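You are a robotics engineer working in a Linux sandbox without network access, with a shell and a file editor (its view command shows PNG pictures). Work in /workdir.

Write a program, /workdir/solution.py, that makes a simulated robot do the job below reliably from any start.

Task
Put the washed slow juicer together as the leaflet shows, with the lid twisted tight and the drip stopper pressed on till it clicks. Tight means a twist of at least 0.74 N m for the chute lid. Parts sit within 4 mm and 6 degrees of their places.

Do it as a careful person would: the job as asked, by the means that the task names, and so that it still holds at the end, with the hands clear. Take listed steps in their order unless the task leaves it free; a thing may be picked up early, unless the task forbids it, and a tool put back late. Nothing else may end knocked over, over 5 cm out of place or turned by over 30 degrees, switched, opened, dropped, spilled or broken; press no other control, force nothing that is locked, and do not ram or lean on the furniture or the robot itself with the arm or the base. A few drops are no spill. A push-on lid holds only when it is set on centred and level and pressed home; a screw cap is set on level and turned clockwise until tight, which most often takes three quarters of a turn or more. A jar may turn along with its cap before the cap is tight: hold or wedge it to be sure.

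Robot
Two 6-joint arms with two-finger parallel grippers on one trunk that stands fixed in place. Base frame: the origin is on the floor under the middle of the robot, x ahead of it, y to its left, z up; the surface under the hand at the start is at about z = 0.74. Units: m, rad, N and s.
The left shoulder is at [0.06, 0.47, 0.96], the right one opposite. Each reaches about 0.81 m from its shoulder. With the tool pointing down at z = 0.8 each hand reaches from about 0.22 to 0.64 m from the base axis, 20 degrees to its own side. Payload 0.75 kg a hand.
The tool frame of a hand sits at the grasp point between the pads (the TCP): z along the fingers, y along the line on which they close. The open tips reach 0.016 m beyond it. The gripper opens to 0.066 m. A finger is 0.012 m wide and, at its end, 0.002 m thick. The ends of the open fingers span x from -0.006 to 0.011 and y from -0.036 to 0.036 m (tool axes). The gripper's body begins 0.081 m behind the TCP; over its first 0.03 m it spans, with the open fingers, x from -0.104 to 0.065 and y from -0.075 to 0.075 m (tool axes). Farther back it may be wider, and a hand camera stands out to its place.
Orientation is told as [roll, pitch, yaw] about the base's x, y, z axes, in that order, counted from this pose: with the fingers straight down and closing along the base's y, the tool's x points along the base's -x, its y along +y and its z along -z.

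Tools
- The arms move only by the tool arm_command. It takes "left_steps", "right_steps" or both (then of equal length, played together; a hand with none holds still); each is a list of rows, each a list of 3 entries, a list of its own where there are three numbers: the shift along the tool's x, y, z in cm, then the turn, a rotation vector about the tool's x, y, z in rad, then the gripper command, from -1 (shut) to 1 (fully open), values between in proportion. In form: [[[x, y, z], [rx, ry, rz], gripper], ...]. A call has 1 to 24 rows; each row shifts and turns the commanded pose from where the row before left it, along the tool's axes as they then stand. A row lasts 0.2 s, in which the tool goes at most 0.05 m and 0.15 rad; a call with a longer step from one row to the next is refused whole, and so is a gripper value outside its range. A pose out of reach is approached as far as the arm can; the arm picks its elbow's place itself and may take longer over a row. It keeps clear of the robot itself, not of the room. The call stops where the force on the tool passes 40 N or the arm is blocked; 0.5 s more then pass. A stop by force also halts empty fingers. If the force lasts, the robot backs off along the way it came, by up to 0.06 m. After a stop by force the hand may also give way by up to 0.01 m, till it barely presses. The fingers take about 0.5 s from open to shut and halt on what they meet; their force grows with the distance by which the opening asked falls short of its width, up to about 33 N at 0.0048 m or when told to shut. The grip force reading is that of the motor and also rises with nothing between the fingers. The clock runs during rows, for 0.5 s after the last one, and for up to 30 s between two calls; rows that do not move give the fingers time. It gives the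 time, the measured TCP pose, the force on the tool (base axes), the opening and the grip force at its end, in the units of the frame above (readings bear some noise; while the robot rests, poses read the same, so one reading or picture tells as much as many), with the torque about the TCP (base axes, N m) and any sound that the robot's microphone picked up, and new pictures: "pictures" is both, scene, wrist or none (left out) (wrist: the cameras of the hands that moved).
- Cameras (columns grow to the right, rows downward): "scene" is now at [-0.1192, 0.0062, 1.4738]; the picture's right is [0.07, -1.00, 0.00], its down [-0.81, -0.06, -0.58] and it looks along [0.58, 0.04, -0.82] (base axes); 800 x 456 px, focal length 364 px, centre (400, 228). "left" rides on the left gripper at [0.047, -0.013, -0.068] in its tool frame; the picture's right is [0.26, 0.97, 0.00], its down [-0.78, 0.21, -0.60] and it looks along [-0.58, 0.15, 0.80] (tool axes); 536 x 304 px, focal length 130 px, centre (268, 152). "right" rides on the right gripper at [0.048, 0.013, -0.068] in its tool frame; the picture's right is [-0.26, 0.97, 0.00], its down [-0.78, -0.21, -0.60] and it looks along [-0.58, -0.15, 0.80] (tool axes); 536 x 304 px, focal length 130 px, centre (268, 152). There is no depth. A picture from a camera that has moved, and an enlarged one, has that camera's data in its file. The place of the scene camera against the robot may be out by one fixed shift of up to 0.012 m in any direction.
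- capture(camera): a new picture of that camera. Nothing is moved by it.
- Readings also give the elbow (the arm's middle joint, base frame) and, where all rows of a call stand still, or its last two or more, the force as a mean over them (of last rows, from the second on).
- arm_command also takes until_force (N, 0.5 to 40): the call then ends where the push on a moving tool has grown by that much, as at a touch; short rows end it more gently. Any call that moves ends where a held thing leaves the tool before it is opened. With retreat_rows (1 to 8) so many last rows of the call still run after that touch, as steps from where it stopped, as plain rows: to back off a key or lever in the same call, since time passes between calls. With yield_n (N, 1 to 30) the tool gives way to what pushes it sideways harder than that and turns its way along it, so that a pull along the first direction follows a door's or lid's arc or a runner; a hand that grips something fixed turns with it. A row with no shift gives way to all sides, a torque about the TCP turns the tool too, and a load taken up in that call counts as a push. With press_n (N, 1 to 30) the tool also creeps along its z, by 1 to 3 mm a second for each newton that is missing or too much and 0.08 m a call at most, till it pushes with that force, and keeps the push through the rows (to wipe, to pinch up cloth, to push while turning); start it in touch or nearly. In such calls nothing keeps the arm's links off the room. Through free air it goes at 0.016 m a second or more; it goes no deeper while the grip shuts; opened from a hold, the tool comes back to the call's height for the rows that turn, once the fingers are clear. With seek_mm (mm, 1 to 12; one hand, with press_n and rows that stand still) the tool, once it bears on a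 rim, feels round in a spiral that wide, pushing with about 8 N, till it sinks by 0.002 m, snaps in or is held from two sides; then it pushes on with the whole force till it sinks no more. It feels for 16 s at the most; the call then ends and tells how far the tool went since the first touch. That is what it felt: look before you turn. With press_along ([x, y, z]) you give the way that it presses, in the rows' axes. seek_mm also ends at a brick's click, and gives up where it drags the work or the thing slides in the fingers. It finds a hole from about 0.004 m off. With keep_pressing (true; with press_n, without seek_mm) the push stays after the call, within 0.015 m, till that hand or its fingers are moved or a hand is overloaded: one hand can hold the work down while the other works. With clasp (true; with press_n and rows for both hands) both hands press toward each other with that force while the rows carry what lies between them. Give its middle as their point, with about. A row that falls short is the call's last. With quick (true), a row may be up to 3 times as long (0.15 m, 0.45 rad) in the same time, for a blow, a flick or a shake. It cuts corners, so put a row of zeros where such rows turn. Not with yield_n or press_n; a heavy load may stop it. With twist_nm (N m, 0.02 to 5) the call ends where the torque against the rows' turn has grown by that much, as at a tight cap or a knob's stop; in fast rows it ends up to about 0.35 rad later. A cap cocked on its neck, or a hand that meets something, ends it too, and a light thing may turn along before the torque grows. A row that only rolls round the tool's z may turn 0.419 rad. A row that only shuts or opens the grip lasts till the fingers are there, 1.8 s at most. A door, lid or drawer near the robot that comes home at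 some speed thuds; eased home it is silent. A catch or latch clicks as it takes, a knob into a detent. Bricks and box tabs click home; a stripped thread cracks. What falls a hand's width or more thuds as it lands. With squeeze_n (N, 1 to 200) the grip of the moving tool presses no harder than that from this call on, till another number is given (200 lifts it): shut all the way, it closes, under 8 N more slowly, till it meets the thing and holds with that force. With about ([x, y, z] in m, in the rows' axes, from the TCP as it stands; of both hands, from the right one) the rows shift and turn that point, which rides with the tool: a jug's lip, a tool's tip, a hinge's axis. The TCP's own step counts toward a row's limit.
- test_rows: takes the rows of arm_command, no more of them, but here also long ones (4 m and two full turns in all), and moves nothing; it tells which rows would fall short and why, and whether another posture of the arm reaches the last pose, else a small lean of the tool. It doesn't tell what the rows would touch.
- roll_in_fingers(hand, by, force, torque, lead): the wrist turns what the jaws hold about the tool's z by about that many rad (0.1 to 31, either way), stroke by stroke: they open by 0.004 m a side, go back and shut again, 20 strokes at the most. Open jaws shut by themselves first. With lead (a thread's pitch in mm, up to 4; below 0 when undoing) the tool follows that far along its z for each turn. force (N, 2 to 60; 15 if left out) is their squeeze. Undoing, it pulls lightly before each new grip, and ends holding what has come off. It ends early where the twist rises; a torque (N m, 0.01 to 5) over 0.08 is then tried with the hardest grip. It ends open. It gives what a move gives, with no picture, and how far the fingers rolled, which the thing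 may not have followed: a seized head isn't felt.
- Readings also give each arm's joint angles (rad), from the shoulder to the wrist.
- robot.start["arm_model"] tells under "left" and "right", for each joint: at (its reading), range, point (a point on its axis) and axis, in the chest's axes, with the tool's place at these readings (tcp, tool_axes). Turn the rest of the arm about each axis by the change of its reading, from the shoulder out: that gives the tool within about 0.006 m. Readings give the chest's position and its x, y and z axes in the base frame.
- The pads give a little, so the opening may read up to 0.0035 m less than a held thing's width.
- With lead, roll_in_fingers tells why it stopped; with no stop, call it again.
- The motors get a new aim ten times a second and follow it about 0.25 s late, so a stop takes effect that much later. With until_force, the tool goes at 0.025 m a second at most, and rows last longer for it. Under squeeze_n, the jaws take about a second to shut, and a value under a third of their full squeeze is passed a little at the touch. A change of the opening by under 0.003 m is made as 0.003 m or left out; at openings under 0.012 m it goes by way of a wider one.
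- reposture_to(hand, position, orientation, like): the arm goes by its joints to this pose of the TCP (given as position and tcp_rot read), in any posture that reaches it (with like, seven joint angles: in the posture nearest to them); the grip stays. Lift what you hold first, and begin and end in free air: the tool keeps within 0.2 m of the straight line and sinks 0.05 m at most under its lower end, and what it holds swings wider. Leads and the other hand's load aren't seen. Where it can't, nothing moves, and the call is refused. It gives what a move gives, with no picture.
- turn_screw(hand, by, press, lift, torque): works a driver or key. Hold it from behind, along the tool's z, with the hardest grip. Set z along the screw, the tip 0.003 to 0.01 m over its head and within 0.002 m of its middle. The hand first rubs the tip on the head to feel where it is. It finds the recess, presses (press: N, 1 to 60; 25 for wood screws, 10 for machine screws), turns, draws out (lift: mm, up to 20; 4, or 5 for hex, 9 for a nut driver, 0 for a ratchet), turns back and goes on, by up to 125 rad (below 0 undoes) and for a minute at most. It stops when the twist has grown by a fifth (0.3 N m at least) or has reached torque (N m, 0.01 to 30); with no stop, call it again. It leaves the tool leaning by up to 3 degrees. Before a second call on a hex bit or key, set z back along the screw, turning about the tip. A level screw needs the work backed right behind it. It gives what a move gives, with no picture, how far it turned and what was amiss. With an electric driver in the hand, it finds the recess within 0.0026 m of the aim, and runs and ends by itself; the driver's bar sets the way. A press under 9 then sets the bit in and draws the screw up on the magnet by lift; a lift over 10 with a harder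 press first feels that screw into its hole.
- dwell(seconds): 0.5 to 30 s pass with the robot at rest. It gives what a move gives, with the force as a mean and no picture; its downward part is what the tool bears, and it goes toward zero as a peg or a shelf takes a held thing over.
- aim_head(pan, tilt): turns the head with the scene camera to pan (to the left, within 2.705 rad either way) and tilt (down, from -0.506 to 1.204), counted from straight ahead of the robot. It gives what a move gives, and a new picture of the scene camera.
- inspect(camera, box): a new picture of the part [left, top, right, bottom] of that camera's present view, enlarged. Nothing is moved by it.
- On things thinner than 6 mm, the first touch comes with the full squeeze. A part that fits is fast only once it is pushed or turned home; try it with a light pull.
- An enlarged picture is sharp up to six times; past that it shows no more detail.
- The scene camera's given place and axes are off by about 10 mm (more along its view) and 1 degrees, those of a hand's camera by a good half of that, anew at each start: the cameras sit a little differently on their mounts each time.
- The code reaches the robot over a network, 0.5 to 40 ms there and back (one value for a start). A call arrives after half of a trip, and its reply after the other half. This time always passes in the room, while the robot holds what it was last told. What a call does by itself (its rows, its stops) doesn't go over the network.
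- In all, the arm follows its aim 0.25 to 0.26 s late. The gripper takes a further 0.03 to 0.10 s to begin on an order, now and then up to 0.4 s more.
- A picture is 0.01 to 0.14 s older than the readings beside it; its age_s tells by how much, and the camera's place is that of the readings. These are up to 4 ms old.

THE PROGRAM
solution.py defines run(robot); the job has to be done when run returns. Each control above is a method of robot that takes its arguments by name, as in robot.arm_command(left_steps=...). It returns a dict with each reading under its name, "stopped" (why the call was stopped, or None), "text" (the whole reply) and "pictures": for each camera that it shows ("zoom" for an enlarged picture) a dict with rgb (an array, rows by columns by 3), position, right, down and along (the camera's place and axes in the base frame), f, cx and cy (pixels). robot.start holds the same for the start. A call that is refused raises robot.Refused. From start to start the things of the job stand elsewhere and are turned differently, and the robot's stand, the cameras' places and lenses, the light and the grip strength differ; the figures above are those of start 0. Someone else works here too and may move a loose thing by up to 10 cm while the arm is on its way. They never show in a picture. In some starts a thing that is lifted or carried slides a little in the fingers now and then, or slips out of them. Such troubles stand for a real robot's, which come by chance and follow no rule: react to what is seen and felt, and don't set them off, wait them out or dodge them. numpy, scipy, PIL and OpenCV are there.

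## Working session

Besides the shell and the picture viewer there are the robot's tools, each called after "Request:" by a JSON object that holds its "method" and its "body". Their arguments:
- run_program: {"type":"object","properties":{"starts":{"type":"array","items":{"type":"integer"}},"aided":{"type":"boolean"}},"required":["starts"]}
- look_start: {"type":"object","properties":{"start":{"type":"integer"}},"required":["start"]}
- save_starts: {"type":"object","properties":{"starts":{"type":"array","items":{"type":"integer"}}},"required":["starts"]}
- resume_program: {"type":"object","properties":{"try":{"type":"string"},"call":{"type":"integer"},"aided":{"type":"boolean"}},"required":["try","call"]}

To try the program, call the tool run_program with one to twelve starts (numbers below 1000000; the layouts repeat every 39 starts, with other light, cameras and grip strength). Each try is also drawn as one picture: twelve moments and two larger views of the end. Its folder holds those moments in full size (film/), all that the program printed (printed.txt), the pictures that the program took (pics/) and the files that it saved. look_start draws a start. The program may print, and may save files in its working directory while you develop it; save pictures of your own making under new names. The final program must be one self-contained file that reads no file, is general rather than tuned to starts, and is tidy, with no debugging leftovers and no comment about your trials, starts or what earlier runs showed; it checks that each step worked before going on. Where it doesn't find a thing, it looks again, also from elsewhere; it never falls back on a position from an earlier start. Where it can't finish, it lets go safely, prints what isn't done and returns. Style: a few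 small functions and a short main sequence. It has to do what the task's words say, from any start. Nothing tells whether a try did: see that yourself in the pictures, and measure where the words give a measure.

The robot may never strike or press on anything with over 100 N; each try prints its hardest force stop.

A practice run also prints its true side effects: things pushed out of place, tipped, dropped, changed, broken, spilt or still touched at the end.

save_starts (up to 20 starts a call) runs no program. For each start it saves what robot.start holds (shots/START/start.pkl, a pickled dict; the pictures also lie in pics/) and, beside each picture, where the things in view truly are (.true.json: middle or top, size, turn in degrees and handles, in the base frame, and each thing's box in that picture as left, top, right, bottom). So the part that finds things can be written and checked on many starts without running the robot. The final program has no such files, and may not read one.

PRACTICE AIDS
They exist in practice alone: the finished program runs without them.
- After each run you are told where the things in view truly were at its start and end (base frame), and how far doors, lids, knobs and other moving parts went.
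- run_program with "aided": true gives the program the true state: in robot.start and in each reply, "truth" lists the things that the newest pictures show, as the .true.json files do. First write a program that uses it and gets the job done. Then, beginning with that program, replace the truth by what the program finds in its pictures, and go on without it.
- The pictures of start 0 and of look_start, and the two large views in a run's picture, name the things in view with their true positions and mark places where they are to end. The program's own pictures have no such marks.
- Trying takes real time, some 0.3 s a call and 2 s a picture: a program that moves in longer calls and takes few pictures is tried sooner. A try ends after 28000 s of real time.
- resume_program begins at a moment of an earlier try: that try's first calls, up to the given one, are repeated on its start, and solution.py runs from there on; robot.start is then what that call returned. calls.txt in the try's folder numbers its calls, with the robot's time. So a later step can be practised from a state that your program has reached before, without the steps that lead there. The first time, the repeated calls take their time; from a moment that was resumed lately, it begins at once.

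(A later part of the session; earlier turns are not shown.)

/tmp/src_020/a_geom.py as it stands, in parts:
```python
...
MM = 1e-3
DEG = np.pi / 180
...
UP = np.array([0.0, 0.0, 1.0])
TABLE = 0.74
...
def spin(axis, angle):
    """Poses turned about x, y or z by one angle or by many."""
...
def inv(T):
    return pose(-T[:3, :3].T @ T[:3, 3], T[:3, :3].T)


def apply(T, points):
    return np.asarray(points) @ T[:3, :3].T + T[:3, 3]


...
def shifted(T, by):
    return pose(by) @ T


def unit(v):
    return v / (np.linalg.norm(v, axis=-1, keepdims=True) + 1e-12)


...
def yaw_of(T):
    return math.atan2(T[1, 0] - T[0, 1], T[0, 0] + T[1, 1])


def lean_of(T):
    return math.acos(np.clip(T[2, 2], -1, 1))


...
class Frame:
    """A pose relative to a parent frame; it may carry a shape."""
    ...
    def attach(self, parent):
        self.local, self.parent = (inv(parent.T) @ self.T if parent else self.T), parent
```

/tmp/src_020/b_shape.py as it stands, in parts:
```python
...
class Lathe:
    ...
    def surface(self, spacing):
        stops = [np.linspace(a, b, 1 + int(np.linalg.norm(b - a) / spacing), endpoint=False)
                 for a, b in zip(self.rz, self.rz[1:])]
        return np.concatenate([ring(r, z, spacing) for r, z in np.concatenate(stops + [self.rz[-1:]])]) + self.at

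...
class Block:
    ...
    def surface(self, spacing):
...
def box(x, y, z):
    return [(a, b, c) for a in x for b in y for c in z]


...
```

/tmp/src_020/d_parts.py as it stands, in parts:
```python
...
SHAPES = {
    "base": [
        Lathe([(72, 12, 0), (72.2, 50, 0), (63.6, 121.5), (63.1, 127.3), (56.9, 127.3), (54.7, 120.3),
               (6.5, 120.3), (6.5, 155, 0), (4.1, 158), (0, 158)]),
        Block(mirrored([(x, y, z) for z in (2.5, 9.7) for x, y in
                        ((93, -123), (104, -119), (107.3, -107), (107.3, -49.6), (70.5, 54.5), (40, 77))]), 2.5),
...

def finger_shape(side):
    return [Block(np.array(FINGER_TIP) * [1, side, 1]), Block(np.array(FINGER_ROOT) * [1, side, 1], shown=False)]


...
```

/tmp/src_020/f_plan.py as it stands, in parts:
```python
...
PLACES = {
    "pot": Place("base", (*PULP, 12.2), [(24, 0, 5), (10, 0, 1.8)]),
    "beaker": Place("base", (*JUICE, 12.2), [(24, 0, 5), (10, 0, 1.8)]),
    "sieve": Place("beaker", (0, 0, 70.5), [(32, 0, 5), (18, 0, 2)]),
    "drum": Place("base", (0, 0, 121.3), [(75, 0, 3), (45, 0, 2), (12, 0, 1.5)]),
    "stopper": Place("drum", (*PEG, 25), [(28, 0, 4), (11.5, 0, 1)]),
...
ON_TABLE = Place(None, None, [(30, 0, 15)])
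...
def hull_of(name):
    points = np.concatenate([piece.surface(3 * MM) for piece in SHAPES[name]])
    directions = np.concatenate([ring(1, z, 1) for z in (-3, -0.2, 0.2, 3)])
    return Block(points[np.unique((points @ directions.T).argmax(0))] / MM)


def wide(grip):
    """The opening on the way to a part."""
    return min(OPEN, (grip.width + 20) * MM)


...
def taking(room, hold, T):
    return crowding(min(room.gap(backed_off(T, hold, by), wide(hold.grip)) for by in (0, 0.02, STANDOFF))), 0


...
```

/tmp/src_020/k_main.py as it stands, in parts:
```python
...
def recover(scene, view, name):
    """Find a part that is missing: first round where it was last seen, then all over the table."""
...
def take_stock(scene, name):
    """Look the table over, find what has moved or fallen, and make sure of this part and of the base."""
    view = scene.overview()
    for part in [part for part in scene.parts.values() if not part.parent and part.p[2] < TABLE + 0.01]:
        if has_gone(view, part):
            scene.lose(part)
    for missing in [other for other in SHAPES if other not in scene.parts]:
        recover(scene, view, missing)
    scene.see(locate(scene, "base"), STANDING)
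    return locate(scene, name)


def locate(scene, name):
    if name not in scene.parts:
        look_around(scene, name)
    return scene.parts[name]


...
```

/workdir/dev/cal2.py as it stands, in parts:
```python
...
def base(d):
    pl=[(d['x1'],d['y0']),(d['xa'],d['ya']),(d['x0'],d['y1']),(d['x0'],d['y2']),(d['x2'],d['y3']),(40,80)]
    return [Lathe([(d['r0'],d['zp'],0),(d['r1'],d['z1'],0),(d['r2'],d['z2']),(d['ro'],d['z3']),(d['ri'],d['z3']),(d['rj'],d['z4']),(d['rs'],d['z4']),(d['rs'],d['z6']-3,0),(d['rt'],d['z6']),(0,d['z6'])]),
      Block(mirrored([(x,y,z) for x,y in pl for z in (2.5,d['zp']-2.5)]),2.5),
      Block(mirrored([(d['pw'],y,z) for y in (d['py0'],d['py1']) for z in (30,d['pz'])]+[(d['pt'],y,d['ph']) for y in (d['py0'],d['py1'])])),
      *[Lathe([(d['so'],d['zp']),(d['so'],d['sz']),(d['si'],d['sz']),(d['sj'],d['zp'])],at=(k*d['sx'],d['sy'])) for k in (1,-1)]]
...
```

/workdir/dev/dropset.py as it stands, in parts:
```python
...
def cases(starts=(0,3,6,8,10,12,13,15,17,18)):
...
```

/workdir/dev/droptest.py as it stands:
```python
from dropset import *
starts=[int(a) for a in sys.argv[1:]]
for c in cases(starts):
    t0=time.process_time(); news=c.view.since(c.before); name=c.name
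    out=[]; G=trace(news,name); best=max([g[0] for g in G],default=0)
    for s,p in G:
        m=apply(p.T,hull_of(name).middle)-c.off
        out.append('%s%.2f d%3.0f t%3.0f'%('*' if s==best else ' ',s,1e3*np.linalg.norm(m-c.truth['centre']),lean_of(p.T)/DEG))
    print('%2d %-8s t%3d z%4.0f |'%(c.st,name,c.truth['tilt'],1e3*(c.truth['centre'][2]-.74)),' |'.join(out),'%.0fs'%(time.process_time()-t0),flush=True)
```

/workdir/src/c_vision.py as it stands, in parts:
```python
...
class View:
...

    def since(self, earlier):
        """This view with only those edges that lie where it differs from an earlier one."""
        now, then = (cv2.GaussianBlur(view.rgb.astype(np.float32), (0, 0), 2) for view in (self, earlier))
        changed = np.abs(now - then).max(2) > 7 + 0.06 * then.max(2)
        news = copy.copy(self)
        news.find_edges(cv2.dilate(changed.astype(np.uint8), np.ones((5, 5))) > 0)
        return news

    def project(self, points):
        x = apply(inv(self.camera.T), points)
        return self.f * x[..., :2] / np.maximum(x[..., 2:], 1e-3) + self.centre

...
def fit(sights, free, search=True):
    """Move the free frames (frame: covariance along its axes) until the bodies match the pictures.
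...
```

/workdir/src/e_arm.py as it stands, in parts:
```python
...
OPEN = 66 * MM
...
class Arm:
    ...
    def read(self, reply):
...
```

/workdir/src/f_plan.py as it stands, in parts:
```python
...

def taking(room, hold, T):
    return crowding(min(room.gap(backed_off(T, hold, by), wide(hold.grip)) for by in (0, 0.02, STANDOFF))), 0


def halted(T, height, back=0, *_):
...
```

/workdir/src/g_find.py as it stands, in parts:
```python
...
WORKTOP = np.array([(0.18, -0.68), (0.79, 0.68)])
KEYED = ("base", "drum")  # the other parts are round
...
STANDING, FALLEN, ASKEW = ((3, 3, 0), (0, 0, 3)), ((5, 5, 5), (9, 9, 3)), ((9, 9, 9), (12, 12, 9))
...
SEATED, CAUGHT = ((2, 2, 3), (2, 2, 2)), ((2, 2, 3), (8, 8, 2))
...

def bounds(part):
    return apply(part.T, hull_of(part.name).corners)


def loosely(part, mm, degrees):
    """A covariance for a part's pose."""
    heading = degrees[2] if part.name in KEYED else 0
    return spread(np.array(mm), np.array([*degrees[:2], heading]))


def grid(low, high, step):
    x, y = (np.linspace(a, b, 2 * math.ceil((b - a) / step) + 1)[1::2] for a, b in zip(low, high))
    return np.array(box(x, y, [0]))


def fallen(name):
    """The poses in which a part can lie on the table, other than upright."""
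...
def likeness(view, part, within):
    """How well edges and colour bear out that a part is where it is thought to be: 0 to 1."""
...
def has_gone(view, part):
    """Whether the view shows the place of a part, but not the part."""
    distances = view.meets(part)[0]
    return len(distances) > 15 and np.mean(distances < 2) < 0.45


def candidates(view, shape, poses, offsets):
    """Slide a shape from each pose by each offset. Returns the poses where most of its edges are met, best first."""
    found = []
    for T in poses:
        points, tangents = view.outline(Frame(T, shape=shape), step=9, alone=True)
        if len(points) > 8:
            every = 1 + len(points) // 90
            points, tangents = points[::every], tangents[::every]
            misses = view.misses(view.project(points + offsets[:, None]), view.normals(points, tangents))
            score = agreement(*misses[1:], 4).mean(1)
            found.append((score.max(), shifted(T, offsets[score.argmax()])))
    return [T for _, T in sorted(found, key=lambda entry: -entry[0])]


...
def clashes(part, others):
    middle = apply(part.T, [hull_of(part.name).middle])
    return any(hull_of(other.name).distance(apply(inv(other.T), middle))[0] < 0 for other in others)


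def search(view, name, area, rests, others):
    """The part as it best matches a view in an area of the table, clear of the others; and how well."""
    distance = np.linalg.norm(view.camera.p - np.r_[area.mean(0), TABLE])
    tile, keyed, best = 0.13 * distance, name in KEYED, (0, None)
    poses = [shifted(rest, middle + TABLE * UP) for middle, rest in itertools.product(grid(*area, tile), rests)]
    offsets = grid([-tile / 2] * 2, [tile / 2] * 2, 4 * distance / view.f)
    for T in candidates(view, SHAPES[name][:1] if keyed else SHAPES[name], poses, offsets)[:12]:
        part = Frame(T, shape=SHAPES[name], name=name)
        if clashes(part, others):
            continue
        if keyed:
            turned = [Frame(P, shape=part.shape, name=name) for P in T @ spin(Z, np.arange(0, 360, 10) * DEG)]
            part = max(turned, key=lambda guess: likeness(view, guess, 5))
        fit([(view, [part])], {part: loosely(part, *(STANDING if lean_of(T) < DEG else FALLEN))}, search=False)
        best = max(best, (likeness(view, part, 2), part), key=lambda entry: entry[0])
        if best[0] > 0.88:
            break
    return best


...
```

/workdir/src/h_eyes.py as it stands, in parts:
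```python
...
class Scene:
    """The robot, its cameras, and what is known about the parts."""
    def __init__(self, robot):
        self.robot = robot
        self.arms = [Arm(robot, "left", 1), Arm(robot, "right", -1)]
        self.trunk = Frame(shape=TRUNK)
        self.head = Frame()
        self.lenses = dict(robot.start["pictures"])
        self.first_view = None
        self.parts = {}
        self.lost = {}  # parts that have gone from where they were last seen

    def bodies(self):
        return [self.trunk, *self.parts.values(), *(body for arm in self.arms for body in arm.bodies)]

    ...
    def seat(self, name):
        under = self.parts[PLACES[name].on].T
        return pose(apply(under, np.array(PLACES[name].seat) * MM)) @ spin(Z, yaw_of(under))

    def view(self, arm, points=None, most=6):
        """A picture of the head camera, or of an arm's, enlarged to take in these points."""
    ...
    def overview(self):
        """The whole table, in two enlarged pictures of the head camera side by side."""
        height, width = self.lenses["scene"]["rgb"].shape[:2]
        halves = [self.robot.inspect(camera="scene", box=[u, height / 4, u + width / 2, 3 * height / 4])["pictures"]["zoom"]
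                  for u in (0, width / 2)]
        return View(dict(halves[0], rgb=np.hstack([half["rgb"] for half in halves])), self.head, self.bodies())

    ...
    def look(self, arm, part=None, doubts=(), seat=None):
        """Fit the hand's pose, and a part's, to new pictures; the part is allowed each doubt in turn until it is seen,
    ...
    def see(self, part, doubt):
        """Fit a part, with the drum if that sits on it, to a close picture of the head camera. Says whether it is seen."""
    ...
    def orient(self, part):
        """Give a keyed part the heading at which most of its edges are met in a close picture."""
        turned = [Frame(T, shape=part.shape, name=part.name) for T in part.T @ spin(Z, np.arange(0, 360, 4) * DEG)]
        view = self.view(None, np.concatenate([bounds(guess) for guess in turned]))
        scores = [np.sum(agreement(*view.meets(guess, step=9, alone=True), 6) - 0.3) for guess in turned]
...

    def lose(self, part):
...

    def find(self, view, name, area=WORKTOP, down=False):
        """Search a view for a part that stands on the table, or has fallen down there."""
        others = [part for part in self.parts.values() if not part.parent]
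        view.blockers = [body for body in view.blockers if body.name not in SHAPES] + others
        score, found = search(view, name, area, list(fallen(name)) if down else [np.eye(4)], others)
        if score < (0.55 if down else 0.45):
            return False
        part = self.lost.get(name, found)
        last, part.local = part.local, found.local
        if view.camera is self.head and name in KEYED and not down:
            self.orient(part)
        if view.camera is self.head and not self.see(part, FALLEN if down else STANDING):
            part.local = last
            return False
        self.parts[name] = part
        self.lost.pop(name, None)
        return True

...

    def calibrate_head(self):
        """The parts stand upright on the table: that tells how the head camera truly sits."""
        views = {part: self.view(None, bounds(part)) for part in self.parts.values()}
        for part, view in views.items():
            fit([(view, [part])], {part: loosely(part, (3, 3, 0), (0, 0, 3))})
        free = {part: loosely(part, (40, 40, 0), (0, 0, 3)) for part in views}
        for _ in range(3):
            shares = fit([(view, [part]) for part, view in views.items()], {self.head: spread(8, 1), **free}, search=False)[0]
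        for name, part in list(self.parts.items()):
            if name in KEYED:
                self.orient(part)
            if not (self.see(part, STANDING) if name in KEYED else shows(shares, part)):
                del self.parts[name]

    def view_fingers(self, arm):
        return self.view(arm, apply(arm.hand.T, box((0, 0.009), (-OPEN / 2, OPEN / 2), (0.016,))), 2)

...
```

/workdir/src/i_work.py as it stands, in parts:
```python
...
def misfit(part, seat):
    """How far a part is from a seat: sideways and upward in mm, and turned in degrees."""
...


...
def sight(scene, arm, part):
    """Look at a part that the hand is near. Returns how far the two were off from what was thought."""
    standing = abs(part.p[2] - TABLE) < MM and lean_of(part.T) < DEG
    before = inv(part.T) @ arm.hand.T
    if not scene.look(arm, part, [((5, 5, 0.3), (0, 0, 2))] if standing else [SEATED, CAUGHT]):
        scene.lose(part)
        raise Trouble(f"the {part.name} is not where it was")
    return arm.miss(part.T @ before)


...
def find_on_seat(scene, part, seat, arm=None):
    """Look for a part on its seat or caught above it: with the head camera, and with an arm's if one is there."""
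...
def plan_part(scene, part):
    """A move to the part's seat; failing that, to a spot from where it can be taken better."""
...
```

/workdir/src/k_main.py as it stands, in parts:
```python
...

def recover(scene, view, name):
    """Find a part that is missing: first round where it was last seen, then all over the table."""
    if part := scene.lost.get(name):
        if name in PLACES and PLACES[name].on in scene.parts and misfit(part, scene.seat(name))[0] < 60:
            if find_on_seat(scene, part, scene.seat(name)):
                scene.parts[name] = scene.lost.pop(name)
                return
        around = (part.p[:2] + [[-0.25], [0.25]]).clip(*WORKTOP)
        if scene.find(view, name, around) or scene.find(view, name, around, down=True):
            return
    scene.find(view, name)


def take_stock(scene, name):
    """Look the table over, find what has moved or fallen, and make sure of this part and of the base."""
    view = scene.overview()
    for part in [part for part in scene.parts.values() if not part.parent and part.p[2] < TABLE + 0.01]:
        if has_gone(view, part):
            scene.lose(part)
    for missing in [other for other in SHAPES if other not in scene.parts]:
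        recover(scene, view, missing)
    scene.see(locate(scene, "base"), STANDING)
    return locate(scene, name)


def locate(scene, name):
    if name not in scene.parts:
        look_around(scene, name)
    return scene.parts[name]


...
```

```bash
cd /workdir && python3 - <<'E'
p='src/g_find.py'; s=open(p).read()
i=s.index('def search(view')
s=s[:i]+'''def guesses(view, name, area, down=False, others=(), count=12):
    """Poses of a part that match a view in an area of the table, standing or fallen down, clear of the others."""
    distance = np.linalg.norm(view.camera.p - np.r_[area.mean(0), TABLE])
    tile, keyed, rests = 0.13 * distance, name in KEYED, list(fallen(name)) if down else [np.eye(4)]
    poses = [shifted(rest, middle + TABLE * UP) for middle, rest in itertools.product(grid(*area, tile), rests)]
    offsets = grid([-tile / 2] * 2, [tile / 2] * 2, 4 * distance / view.f)
    for T in candidates(view, SHAPES[name][:1] if keyed else SHAPES[name], poses, offsets)[:count]:
        part = Frame(T, shape=SHAPES[name], name=name)
        if clashes(part, others):
            continue
        if keyed:
            turned = [Frame(P, shape=part.shape, name=name) for P in T @ spin(Z, np.arange(0, 360, 10) * DEG)]
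            part = max(turned, key=lambda guess: likeness(view, guess, 5))
        fit([(view, [part])], {part: loosely(part, *(FALLEN if down else STANDING))}, search=False)
        yield part


def search(view, name, area, down=False, others=()):
    """The best of the guesses, and how well it matches."""
    best = (0, None)
    for part in guesses(view, name, area, down, others):
        best = max(best, (likeness(view, part, 2), part), key=lambda entry: entry[0])
        if best[0] > 0.88:
            break
    return best


def explains(news, part):
    """How well a part accounts for what has changed in a view: its edges are there, and few others."""
    sides = ConvexHull(news.project(bounds(part))).equations
    within = (news.found[:, :2] @ sides[:, :2].T + sides[:, 2]).max(1) < 3
    return likeness(news, part, 2) * within.mean()


def trace(news, name):
    """The part as it best accounts for what has changed: standing, fallen down, or else leaning on something."""
    found = [(0, None)]
    for down, odds, count in ((False, 1, 6), (True, 0.92, 40)):
        if part := max(guesses(news, name, WORKTOP, down, count=count), key=lambda p: explains(news, p), default=None):
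            leaning = Frame(part.T, shape=part.shape, name=name)
            depth = 0.025 * np.r_[unit(apply(inv(part.T), news.camera.p)), 0, 0, 0]
            fit([(news, [leaning])], {leaning: loosely(part, *ASKEW) + np.outer(depth, depth)})
            found += [(odds * explains(news, part), part), (0.87 * odds * explains(news, leaning), leaning)]
    return found[1:]
'''
open(p,'w').write(s)
E
cd dev && sed -i "s/'%s%.2f d%3.0f t%3.0f'%('\*' if s==best else ' ',s,/'%s%.2f,%.2f d%3.0f t%3.0f'%('*' if s==best else ' ',s,likeness(news,p,2),/; s/^    t0=time/    if c.truth['tilt']==0 and c.truth['foot_top_z'][0]<.742 and c.st not in (0,13,17) or c.truth['foot_top_z'][0]>.79: continue\n    t0=time/" droptest.py
export OMP_NUM_THREADS=1 OPENBLAS_NUM_THREADS=1; (timeout 570 python3 droptest.py 0 6 8 10 3 18 > /tmp/d1.txt 2>&1 & timeout 570 python3 droptest.py 13 15 17 12  > /tmp/d2.txt 2>&1; wait); cat /tmp/d1.txt /tmp/d2.txt
```

```text
 0 pot      t  0 z  42 | *0.18,0.94 d  2 t  0 | 0.16,0.95 d  7 t  0 | 0.17,0.97 d  3 t179 | 0.14,0.97 d 22 t180 13s
 0 beaker   t 15 z  60 |  0.13,0.46 d 21 t  0 | 0.13,0.50 d 25 t  5 | 0.14,0.51 d 24 t175 |*0.15,0.65 d 24 t171 17s
 0 sieve    t180 z  13 |  0.13,0.61 d  7 t  0 | 0.12,0.61 d  6 t  2 |*0.17,0.86 d  1 t179 | 0.15,0.87 d  3 t179 22s
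 0 drum     t180 z  40 |  0.05,0.33 d  3 t  0 | 0.05,0.39 d 15 t  9 |*0.11,0.60 d  2 t180 | 0.09,0.60 d  2 t180 53s
 0 stopper  t180 z   9 | *0.05,0.99 d  1 t  0 | 0.05,0.99 d  2 t  1 | 0.05,0.99 d  3 t 90 | 0.05,0.99 d  1 t 89 6s
 0 seal     t 26 z  23 |  0.00,0.01 d189 t  0 | 0.00,0.01 d189 t  1 |*0.05,0.50 d 13 t 93 | 0.04,0.46 d 17 t 97 8s
 0 cage     t  0 z  33 | *0.25,0.71 d  1 t  0 | 0.21,0.70 d  1 t  0 | 0.17,0.52 d 30 t 84 | 0.15,0.53 d 27 t 85 15s
 0 basket   t  0 z  34 | *0.20,0.94 d  1 t  0 | 0.17,0.94 d  2 t  0 | 0.10,0.53 d 13 t 83 | 0.09,0.58 d 10 t 60 16s
 0 auger    t 98 z  30 |  0.05,0.37 d 17 t  0 | 0.05,0.41 d 15 t  2 |*0.08,0.56 d  9 t 99 | 0.07,0.56 d 11 t 99 15s
 0 hopper   t180 z  23 |  0.12,0.67 d 36 t  0 | 0.11,0.71 d 24 t  1 |*0.15,0.97 d  1 t180 | 0.13,0.97 d  3 t180 15s
 0 pusher   t 81 z  23 |  0.04,0.30 d 40 t  0 | 0.04,0.34 d 46 t  5 |*0.13,0.79 d  2 t 81 | 0.11,0.79 d  2 t 81 23s
 6 pot      t  0 z  54 | *0.09,0.87 d 15 t  0 | 0.07,0.83 d 23 t  1 | 0.08,0.76 d  8 t178 | 0.07,0.79 d 29 t174 8s
 6 beaker   t 11 z  59 |  0.04,0.56 d 24 t  0 | 0.05,0.71 d 38 t  7 |*0.05,0.67 d 23 t172 | 0.05,0.70 d 12 t166 11s
 6 sieve    t180 z  13 |  0.02,0.51 d  3 t  0 | 0.03,0.63 d  9 t  4 |*0.05,0.89 d  3 t180 | 0.04,0.89 d  3 t180 16s
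 6 drum     t  7 z  46 |  0.12,0.63 d 11 t  0 |*0.14,0.86 d  3 t  7 | 0.12,0.71 d  5 t 96 | 0.10,0.68 d  5 t 97 51s
 6 stopper  t 12 z  28 |  0.00,0.01 d190 t  0 | 0.00,0.01 d189 t  1 |*0.01,0.52 d 22 t178 | 0.01,0.52 d 21 t176 5s
 6 cage     t129 z  62 |  0.07,0.44 d 48 t  0 | 0.08,0.60 d 54 t  7 |*0.10,0.61 d 19 t 85 | 0.09,0.70 d 24 t 68 13s
 6 lid      t123 z  41 |  0.01,0.11 d 39 t  0 | 0.01,0.13 d 43 t  4 |*0.07,0.77 d  4 t126 | 0.06,0.74 d 17 t123 13s
 6 hopper   t 38 z  32 | *0.14,0.96 d 29 t  0 | 0.12,0.96 d 29 t  0 | 0.10,0.72 d 33 t 43 | 0.10,0.75 d 36 t 36 12s
 6 pusher   t 81 z  22 |  0.01,0.29 d 51 t  0 | 0.01,0.31 d 58 t  7 |*0.05,0.81 d  5 t106 | 0.04,0.80 d  4 t104 21s
 8 stopper  t 90 z  11 |  0.02,0.74 d  4 t  0 | 0.03,1.00 d  9 t  7 |*0.03,0.99 d  1 t 92 | 0.02,0.96 d  3 t 95 6s
 8 auger    t 98 z  30 |  0.03,0.40 d 11 t  0 | 0.02,0.35 d  9 t  5 |*0.05,0.73 d 26 t131 | 0.04,0.73 d 26 t131 13s
 8 lid      t124 z  42 |  0.03,0.31 d 30 t  0 | 0.03,0.40 d 31 t  3 |*0.10,0.92 d  2 t124 | 0.08,0.87 d  5 t124 14s
 8 pusher   t 81 z  23 |  0.04,0.45 d 44 t  0 | 0.03,0.43 d 49 t  1 |*0.08,0.83 d  2 t 81 | 0.07,0.81 d  7 t 81 19s
10 auger    t 98 z  30 |  0.02,0.46 d 15 t  0 | 0.02,0.46 d 22 t 10 |*0.04,0.72 d 10 t 96 | 0.03,0.72 d 14 t 94 12s
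10 pusher   t 81 z  23 |  0.02,0.28 d 46 t  0 | 0.02,0.27 d 50 t  2 |*0.08,0.88 d  1 t 80 | 0.07,0.88 d  4 t 80 16s
 3 stopper  t180 z   9 | *0.02,0.99 d  2 t  0 | 0.02,0.99 d  3 t  1 | 0.02,0.95 d  2 t179 | 0.01,0.95 d  5 t179 6s
 3 seal     t180 z   5 |  0.04,0.72 d  5 t  0 |*0.05,0.98 d  6 t  1 | 0.04,0.92 d 11 t 88 | 0.04,0.95 d  8 t 87 7s
 3 auger    t 14 z  46 |  0.04,0.59 d 15 t  0 | 0.04,0.65 d 24 t 10 |*0.05,0.80 d 20 t 96 | 0.04,0.82 d 18 t 96 11s
18 stopper  t180 z   9 | *0.02,0.98 d  1 t  0 | 0.02,0.98 d  1 t  0 | 0.02,0.99 d  4 t 88 | 0.02,0.96 d  4 t 86 6s
18 cage     t 85 z  52 |  0.05,0.35 d 40 t  0 | 0.07,0.51 d 36 t  7 |*0.14,0.84 d  2 t 85 | 0.12,0.83 d  2 t 85 15s
18 pusher   t 81 z  23 |  0.01,0.35 d 33 t  0 | 0.01,0.34 d 37 t  7 |*0.04,0.77 d  3 t 81 | 0.04,0.75 d  2 t 81 21s
13 pot      t  0 z  42 | *0.05,0.72 d  1 t  0 | 0.04,0.70 d  5 t  0 | 0.04,0.68 d  2 t180 | 0.04,0.68 d  8 t180 13s
13 beaker   t 90 z  29 |  0.02,0.21 d 23 t  0 | 0.02,0.27 d 12 t 18 |*0.08,0.67 d  3 t 92 | 0.07,0.66 d  4 t 92 17s
13 sieve    t  0 z  25 | *0.10,0.80 d 14 t  0 | 0.10,0.91 d  2 t  1 | 0.08,0.75 d  4 t 60 | 0.08,0.80 d  5 t 47 23s
13 drum     t 15 z  53 |  0.07,0.40 d 15 t  0 |*0.13,0.85 d  4 t 15 | 0.07,0.48 d  9 t 91 | 0.10,0.73 d  9 t 97 51s
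13 stopper  t  0 z   9 | *0.02,1.00 d  1 t  0 | 0.02,1.00 d  4 t  2 | 0.02,1.00 d  4 t 91 | 0.02,0.94 d  1 t 91 7s
13 seal     t 90 z  14 |  0.00,0.02 d314 t  0 | 0.00,0.02 d314 t  0 |*0.00,0.32 d171 t 89 | 0.00,0.28 d172 t 86 8s
13 cage     t 85 z  52 |  0.04,0.20 d 31 t  0 | 0.03,0.22 d 34 t  1 |*0.15,0.86 d  3 t 85 | 0.13,0.86 d  2 t 85 16s
13 basket   t  0 z  34 | *0.12,0.84 d  2 t  0 | 0.11,0.84 d  3 t  0 | 0.10,0.72 d199 t 85 | 0.11,0.86 d218 t 83 17s
13 auger    t  0 z  38 | *0.08,0.93 d  1 t  0 | 0.07,0.93 d  3 t  1 | 0.07,0.85 d  9 t 94 | 0.06,0.88 d  3 t 88 15s
13 lid      t  0 z  37 | *0.15,0.85 d  1 t  0 | 0.13,0.85 d  3 t  0 | 0.11,0.60 d 45 t173 | 0.09,0.65 d 48 t178 16s
13 hopper   t  0 z  23 | *0.16,0.99 d  1 t  0 | 0.14,0.98 d  3 t  0 | 0.12,0.68 d 14 t 41 | 0.11,0.73 d 25 t 41 16s
13 pusher   t 81 z  23 |  0.01,0.26 d260 t  0 | 0.01,0.25 d260 t  2 |*0.06,0.69 d  2 t 80 | 0.05,0.69 d  5 t 80 22s
15 beaker   t 90 z  29 |  0.01,0.15 d 14 t  0 | 0.01,0.13 d 19 t  6 |*0.06,0.54 d446 t 90 | 0.05,0.51 d448 t 90 13s
15 sieve    t 24 z  20 |  0.09,0.58 d  7 t  0 | 0.08,0.60 d  7 t  5 |*0.09,0.72 d  6 t 66 | 0.08,0.73 d  7 t 67 18s
15 drum     t175 z  44 |  0.08,0.34 d  5 t  0 | 0.08,0.41 d 28 t 11 |*0.14,0.58 d  3 t175 | 0.13,0.59 d  3 t173 54s
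15 basket   t 86 z  46 |  0.10,0.35 d 14 t  0 | 0.10,0.45 d 10 t 22 |*0.20,0.74 d  1 t 86 | 0.18,0.74 d  1 t 86 14s
15 hopper   t169 z  32 |  0.08,0.53 d 29 t  0 | 0.09,0.72 d 24 t 10 |*0.12,0.93 d 11 t171 | 0.10,0.93 d  2 t170 14s
15 pusher   t 81 z  23 |  0.02,0.31 d125 t  0 | 0.02,0.32 d126 t  1 |*0.09,0.82 d  2 t 80 | 0.07,0.80 d  1 t 80 22s
17 pot      t  0 z  42 | *0.08,0.92 d  5 t  0 | 0.07,0.90 d 16 t  0 | 0.07,0.89 d  6 t179 | 0.06,0.85 d 23 t180 8s
17 sieve    t  0 z  25 |  0.06,0.69 d 14 t  0 |*0.06,0.86 d  2 t  0 | 0.06,0.77 d  8 t 58 | 0.06,0.80 d  5 t 54 15s
17 stopper  t166 z  23 |  0.00,0.07 d128 t  0 | 0.00,0.07 d128 t  0 |*0.01,0.85 d274 t 94 | 0.01,0.80 d272 t 98 5s
17 cage     t  0 z  33 | *0.10,0.91 d  6 t  0 | 0.08,0.92 d  6 t  0 | 0.08,0.80 d 34 t 83 | 0.07,0.80 d 16 t 83 13s
17 basket   t  0 z  34 | *0.13,0.93 d  4 t  0 | 0.11,0.94 d  4 t  0 | 0.09,0.67 d 16 t 88 | 0.07,0.67 d 10 t 88 14s
17 auger    t 98 z  31 |  0.01,0.49 d 65 t  0 | 0.01,0.50 d 64 t  2 |*0.04,0.82 d 12 t 93 | 0.04,0.86 d 14 t 92 12s
17 lid      t 79 z  24 |  0.01,0.17 d262 t  0 | 0.01,0.19 d260 t  2 |*0.02,0.34 d223 t127 | 0.02,0.34 d223 t130 12s
17 hopper   t  0 z  23 | *0.09,0.87 d  2 t  0 | 0.08,0.90 d  4 t  0 | 0.06,0.74 d 34 t176 | 0.06,0.75 d 27 t176 12s
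17 pusher   t 81 z  23 |  0.03,0.51 d 57 t  0 | 0.03,0.52 d 66 t  1 |*0.07,0.83 d  3 t 80 | 0.07,0.87 d  5 t 80 18s
12 pot      t  0 z  60 | *0.04,0.86 d 23 t  0 | 0.04,0.92 d 26 t  2 | 0.04,0.90 d 22 t178 | 0.04,0.91 d 27 t174 10s
12 beaker   t 90 z  29 |  0.01,0.31 d 24 t  0 | 0.01,0.36 d 25 t 12 |*0.04,0.66 d  1 t 90 | 0.04,0.70 d  1 t 90 13s
```

```bash
cd /workdir/dev && cat > dropshow.py <<'E'
from dropset import *
want=[(12,'beaker'),(15,'beaker'),(17,'stopper')]
L=[]
for c in cases(sorted({s for s,_ in want})):
    if (c.st,c.name) in want:
        news=c.view.since(c.before); im=(c.view.rgb*.6).astype(np.uint8); u,v=news.found[1:,:2].astype(int).T; im[v,u]=(0,255,0); L.append(im)
cv2.imwrite('/workdir/view/ds.png',np.vstack(L)[...,::-1])
E
export OMP_NUM_THREADS=1 OPENBLAS_NUM_THREADS=1; python3 dropshow.py
```

```text
(no output)
```

View /workdir/view/ds.png

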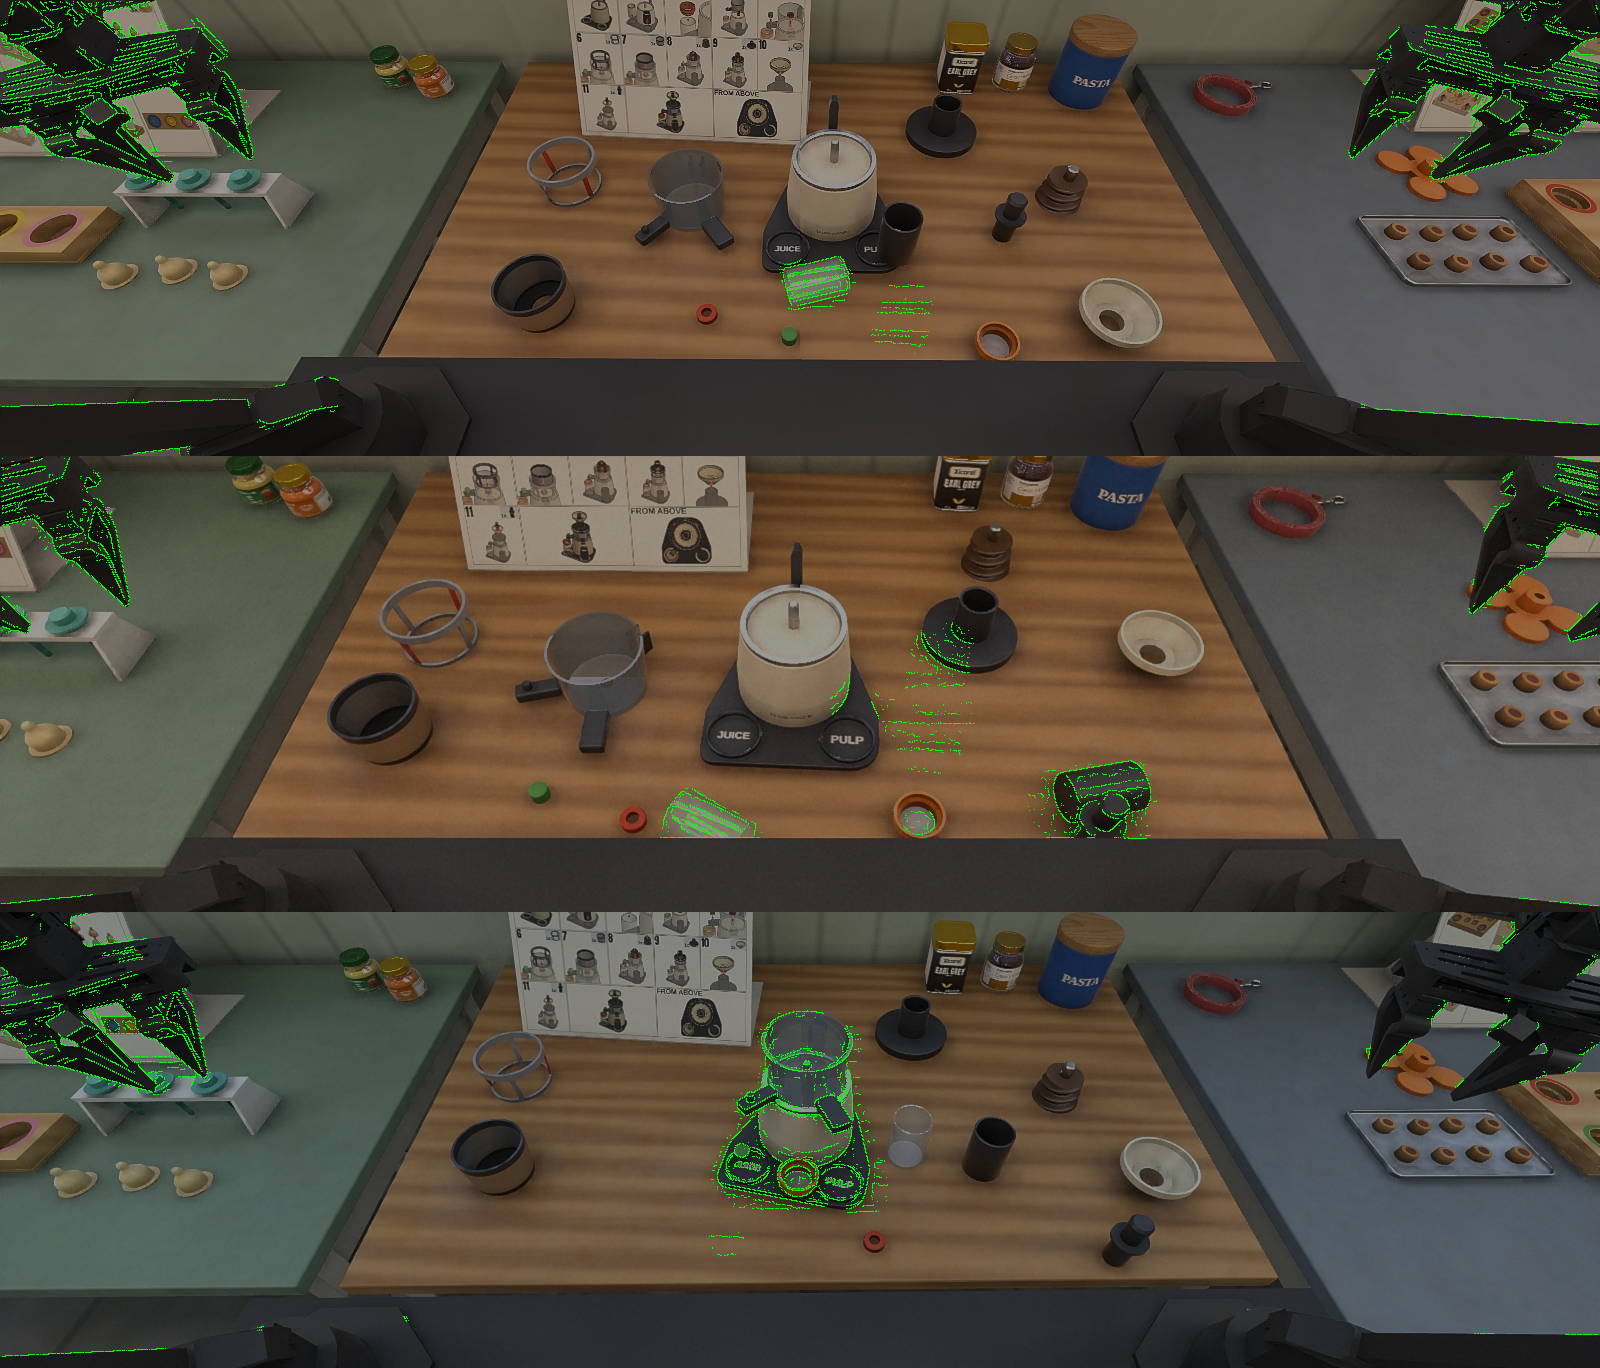

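```bash
cd /workdir && python3 - <<'E'
def sub(p,a,b):
    s=open(p).read(); assert s.count(a)==1,(p,a,s.count(a)); open(p,'w').write(s.replace(a,b))
sub('src/g_find.py','''    found = [(0, None)]
    for down''','''    found = []
    for down''')
sub('src/g_find.py','''            found += [(odds * explains(news, part), part), (0.87 * odds * explains(news, leaning), leaning)]
    return found[1:]
''','''            found += [(odds * explains(news, part), part), (0.87 * odds * explains(news, leaning), leaning)]
    return max((entry for entry in found if likeness(news, entry[1], 2) > 0.5), key=lambda entry: entry[0], default=(0, None))
''')
sub('src/g_find.py','''"""The part as it best accounts for what has changed: standing, fallen down, or else leaning on something."""''','''"""The part as it best accounts for what has changed (standing, fallen, or leaning on something); and how well."""''')
sub('src/g_find.py','''def bounds(part):''','''def stands(part):
    return abs(part.p[2] - TABLE) < MM and lean_of(part.T) < DEG


def bounds(part):''')
sub('src/h_eyes.py','''        self.first_view = None
        self.parts = {}
        self.lost = {}  # parts that have gone from where they were last seen
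''','''        self.parts = {}
        self.lost = {}  # parts that have gone from where they were last seen
        self.last_seen = {}  # for each part, the last overview in which its place was known
''')
s=open('src/h_eyes.py').read(); i=s.index('    def find(self'); j=s.index('    def calibrate_head')
s=s[:i]+'''    def confirm(self, found, closely=True):
        """Take note of where a part was found, if a close picture bears it out."""
        if closely and found.name in KEYED and stands(found):
            self.orient(found)
        if closely and not self.see(found, STANDING if stands(found) else FALLEN):
            return False
        self.parts[found.name] = self.lost.pop(found.name, found)
        self.parts[found.name].local = found.local
        return True

    def find(self, view, name, area=WORKTOP, down=False):
        """Search a view for a part that stands on the table, or has fallen down there."""
        others = [part for part in self.parts.values() if not part.parent]
        view.blockers = [body for body in view.blockers if body.name not in SHAPES] + others
        score, found = search(view, name, area, down, others)
        return score > (0.6 if down else 0.45) and self.confirm(found, closely=view.camera is self.head)

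    def find_all(self):
        """The first search. The surest finds are taken first, so that no part is mistaken for another."""
        view = self.overview()
        finds = {name: search(view, name, WORKTOP) for name in SHAPES}
        for name, (score, part) in sorted(finds.items(), key=lambda entry: -entry[1][0]):
            if score < 0.7 or clashes(part, self.parts.values()):
                score, part = search(view, name, WORKTOP, others=self.parts.values())
            if score > 0.45:
                self.parts[name], self.last_seen[name] = part, view
                view.blockers.append(part)

'''+s[j:]
open('src/h_eyes.py','w').write(s)
s=open('src/k_main.py').read(); i=s.index('def recover('); j=s.index('def locate(')
s=s[:i]+'''def recover(scene, view, name):
    """Find a part that is missing: on its seat, or where the table has changed, or anywhere."""
    if (part := scene.lost.get(name)) and name in scene.last_seen:
        news = view.since(scene.last_seen[name], scene.bodies())
        merit, found = trace(news, name)
        if name in PLACES and PLACES[name].on in scene.parts and misfit(part, scene.seat(name))[0] < 80:
            if find_on_seat(scene, part, scene.seat(name)) and explains(news, part) >= 0.7 * merit:
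                return scene.confirm(part, closely=False)
        if found and scene.confirm(found):
            return True
    return scene.find(view, name)


def take_stock(scene, name):
    """Look the table over, find what has moved or fallen, and make sure of this part and of the base."""
    view = scene.overview()
    for part in [part for part in scene.parts.values() if not part.parent and part.p[2] < TABLE + 0.07]:
        if has_gone(view, part):
            scene.lose(part)
    for missing in [other for other in SHAPES if other not in scene.parts]:
        recover(scene, view, missing)
    scene.last_seen.update(dict.fromkeys(scene.parts, view))
    scene.see(locate(scene, "base"), STANDING)
    return locate(scene, name)


'''+s[j:]
open('src/k_main.py','w').write(s)
sub('src/c_vision.py','''    def since(self, earlier):''','''    def since(self, earlier, blockers):''')
sub('src/c_vision.py','''        news = copy.copy(self)
''','''        news = copy.copy(self)
        news.blockers = blockers
''')
sub('src/i_work.py','''    standing = abs(part.p[2] - TABLE) < MM and lean_of(part.T) < DEG
    before = inv(part.T) @ arm.hand.T
    if not scene.look(arm, part, [((5, 5, 0.3), (0, 0, 2))] if standing else [SEATED, CAUGHT]):''','''    before = inv(part.T) @ arm.hand.T
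    if not scene.look(arm, part, [((5, 5, 0.3), (0, 0, 2))] if stands(part) else [SEATED, CAUGHT, ASKEW]):''')
sub('src/f_plan.py','''def taking(room, hold, T):
''','''def taking(room, hold, T):
    if apply(T, fingertips(wide(hold.grip)))[:, 2].min() < TABLE - MM:
        return np.inf, 0
''')
sub('src/d_parts.py','''def finger_shape(side):''','''def fingertips(opening):
    return np.array(box((0, 0.009), (-opening / 2, opening / 2), (0.016,)))


def finger_shape(side):''')
sub('src/h_eyes.py','''apply(arm.hand.T, box((0, 0.009), (-OPEN / 2, OPEN / 2), (0.016,)))''','''apply(arm.hand.T, fingertips(OPEN))''')
E
cat dev/plantest.py; grep -n "TABLE + 0.0" src/*.py
```

```text
from lib import *
import json,types
NAMES={'juicer motor base':'base','juice beaker':'beaker','pulp pot':'pot','froth sieve':'sieve','juicer drum':'drum','shaft seal':'seal','wiper cage':'cage','strainer basket':'basket','juicer auger':'auger','fruit hopper':'hopper','fruit pusher':'pusher','drip stopper':'stopper','chute lid':'lid'}
OFF=dict(drum=(-.002,.0112,0),base=(0,.023,0))
def world(things):
    return {NAMES[t['name']]:Frame(pose(np.r_[t['centre'][:2],.74])@spin(Z,t['yaw']*DEG)@pose(OFF.get(NAMES[t['name']],(0,0,0))),shape=SHAPES[NAMES[t['name']]],name=NAMES[t['name']]) for t in things if t['name'] in NAMES}
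if __name__=='__main__':
  for s in map(int,sys.argv[1:]):
    st=pickle.load(open(f'/workdir/shots/{s}/start.pkl','rb')); W=world(json.load(open(f'/workdir/shots/{s}/pics/000_scene.true.json'))['things'])
    robot=types.SimpleNamespace(start=st); arms=[Arm(robot,n,k) for n,k in (('left',1),('right',-1))]; out=[]; t0=time.time()
    for n,pl in PLACES.items():
        goal=W[pl.on].T@pose(np.array(pl.seat)*MM)
        rooms=[Room(a,[b for k,b in W.items() if k!=n]+[Frame(shape=TRUNK)],max(W[n].p[0]+.11,W['base'].p[0]+.14)) for a in arms]
        p=plan_move(rooms,n,W[n].T,goal,pl)
        out.append(n[:4]+':'+('NONE' if not p else '%s%.0f%s%s,%.0f%s'%(p.arm.name[0],180-lean_of(p.hold.pose)/DEG,'f'*int(p.hold.pose[2,0]>0),'p'*(p.hold.grip.radius>0),p.cost,(',d%.0f'%(p.drop) if p.drop else ''))))
        W[n].local=goal
        if n in('stopper','lid'):
            try:
                p=plan_touch(rooms,FINGERTIPS,W[n].p+.018*UP) if n=='stopper' else plan_touch(rooms,CHUTE_FOOT,W[n].p,STROKE)
                out.append('[%s%.0f%s,%.0f]'%(p.arm.name[0],180-lean_of(p.hold.pose)/DEG,'f'*int(p.hold.pose[2,0]>0),p.cost))
            except Trouble: out.append('[NONE]')
    print(s,' '.join(out),'%.0fs'%(time.time()-t0),flush=True)
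src/k_main.py:39:    for part in [part for part in scene.parts.values() if not part.parent and part.p[2] < TABLE + 0.07]:
```

```bash
cd /workdir && python3 - <<'E'
def sub(p,a,b):
    s=open(p).read(); assert s.count(a)==1,(p,a,s.count(a)); open(p,'w').write(s.replace(a,b))
sub('src/k_main.py','part.p[2] < TABLE + 0.07','part.p[2] < TABLE + 0.01')
sub('src/g_find.py','''            leaning = Frame(part.T, shape=part.shape, name=name)
''','''            if not down and likeness(news, part, 2) > 0.9:
                return explains(news, part), part
            leaning = Frame(part.T, shape=part.shape, name=name)
''')
E
cd dev && cat > lieplan.py <<'E'
from lib import *
import types
def load(run,name):
    S=pickle.load(open(f'/workdir/runs/{run}/state_{name}.pkl','rb')); st=pickle.load(open('/workdir/shots/0/start.pkl','rb'))
    scene=Scene(types.SimpleNamespace(start=st)); scene.parts={k:Frame(T,shape=SHAPES[k],name=k) for k,T in S['parts'].items()}
    for k,v in S.get('parents',{}).items(): scene.parts[k].attach(scene.parts[v])
    return scene
if __name__=='__main__':
  rng=np.random.default_rng(1)
  for name in sys.argv[1:]:
    rests=[r for r in fallen(name) if abs(yaw_of(r))<1e-6 or abs(abs(yaw_of(r))-np.pi)<1e-6]
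    tilts=sorted({round(lean_of(r)/DEG) for r in fallen(name)}); print(name,'tilts',tilts)
    want=dict(pot=90,pusher=81,auger=98,cage=85,basket=86,lid=124,stopper=90,sieve=62,hopper=40,seal=90,drum=90,beaker=90)[name]; want=min(tilts,key=lambda t:abs(t-want))
    R=[r for r in fallen(name) if round(lean_of(r)/DEG)==want]; out=[]
    for k in range(8):
        scene=load('020_start%d'%rng.choice([16,19,4,14,9,11,1,2,5]),name); part=scene.parts[name]; side=np.sign(part.p[1])
        while True:
            part.local=shifted(R[rng.integers(len(R))],np.r_[rng.uniform(.27,.56),side*rng.uniform(0,.38),TABLE])
            pts=apply(part.T,hull_of(name).surface(.005))
            if all(cKDTree(apply(o.T,np.concatenate([p.surface(.003) for p in o.shape]))).query(pts)[0].min()>.005 for o in scene.parts.values() if o is not part) and not clashes(part,[scene.parts['base']]): break
        t0=time.process_time()
        try: p,seat,place=plan_part(scene,part); r='%s%s%.0f%s'%('seat' if place is not ON_TABLE else 'lie' if lean_of(seat)>.1 else 'table',p.arm.name[0],180-lean_of(p.hold.pose)/DEG,'p'*(p.hold.grip.radius>0))
        except Trouble: r='NONE'
        out.append('%s(%.0fs)'%(r,time.process_time()-t0))
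    print('  ',want,' '.join(out),flush=True)
E
export OMP_NUM_THREADS=1 OPENBLAS_NUM_THREADS=1; (timeout 570 python3 lieplan.py pot pusher auger stopper sieve hopper > /tmp/d1.txt 2>&1 & timeout 570 python3 lieplan.py cage lid basket > /tmp/d2.txt 2>&1; wait); cat /tmp/d1.txt /tmp/d2.txt
```

```text
pot tilts [90, 180]
   90 lier88(5s) seatr46(1s) seatr82(2s) lier82(4s) seatr58(2s) seatr52(2s) seatr88(5s) seatr64(2s)
pusher tilts [80, 105]
   80 seatr55(0s) seatr65(2s) seatr55(0s) seatr65(1s) seatr50(2s) seatr50(0s) seatr40(0s) NONE(6s)
auger tilts [99, 134]
   99 seatr60(0s) seatr60(0s) NONE(16s) NONE(10s) seatr55(1s) seatr60(0s) NONE(10s) seatl55(0s)
stopper tilts [91, 180]
Traceback (most recent call last):
  File "/workdir/dev/lieplan.py", line 16, in <module>
    scene=load('020_start%d'%rng.choice([16,19,4,14,9,11,1,2,5]),name); part=scene.parts[name]; side=np.sign(part.p[1])
                                                                             ~~~~~~~~~~~^^^^^^
KeyError: 'stopper'
cage tilts [85, 180]
   85 seatr52p(2s) seatl10p(7s) NONE(3s) seatl46p(2s) seatl52p(3s) NONE(1s) seatl28p(11s) seatl40p(3s)
lid tilts [123, 180]
   123 NONE(1s) seatr75(0s) seatr75(1s) NONE(1s) NONE(1s) NONE(8s) seatr75(1s) seatr75(0s)
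basket tilts [85, 180]
   85 NONE(1s) NONE(24s) seatl34p(3s) seatl52p(5s) seatl34p(3s) seatl34p(3s) NONE(1s) NONE(1s)
```

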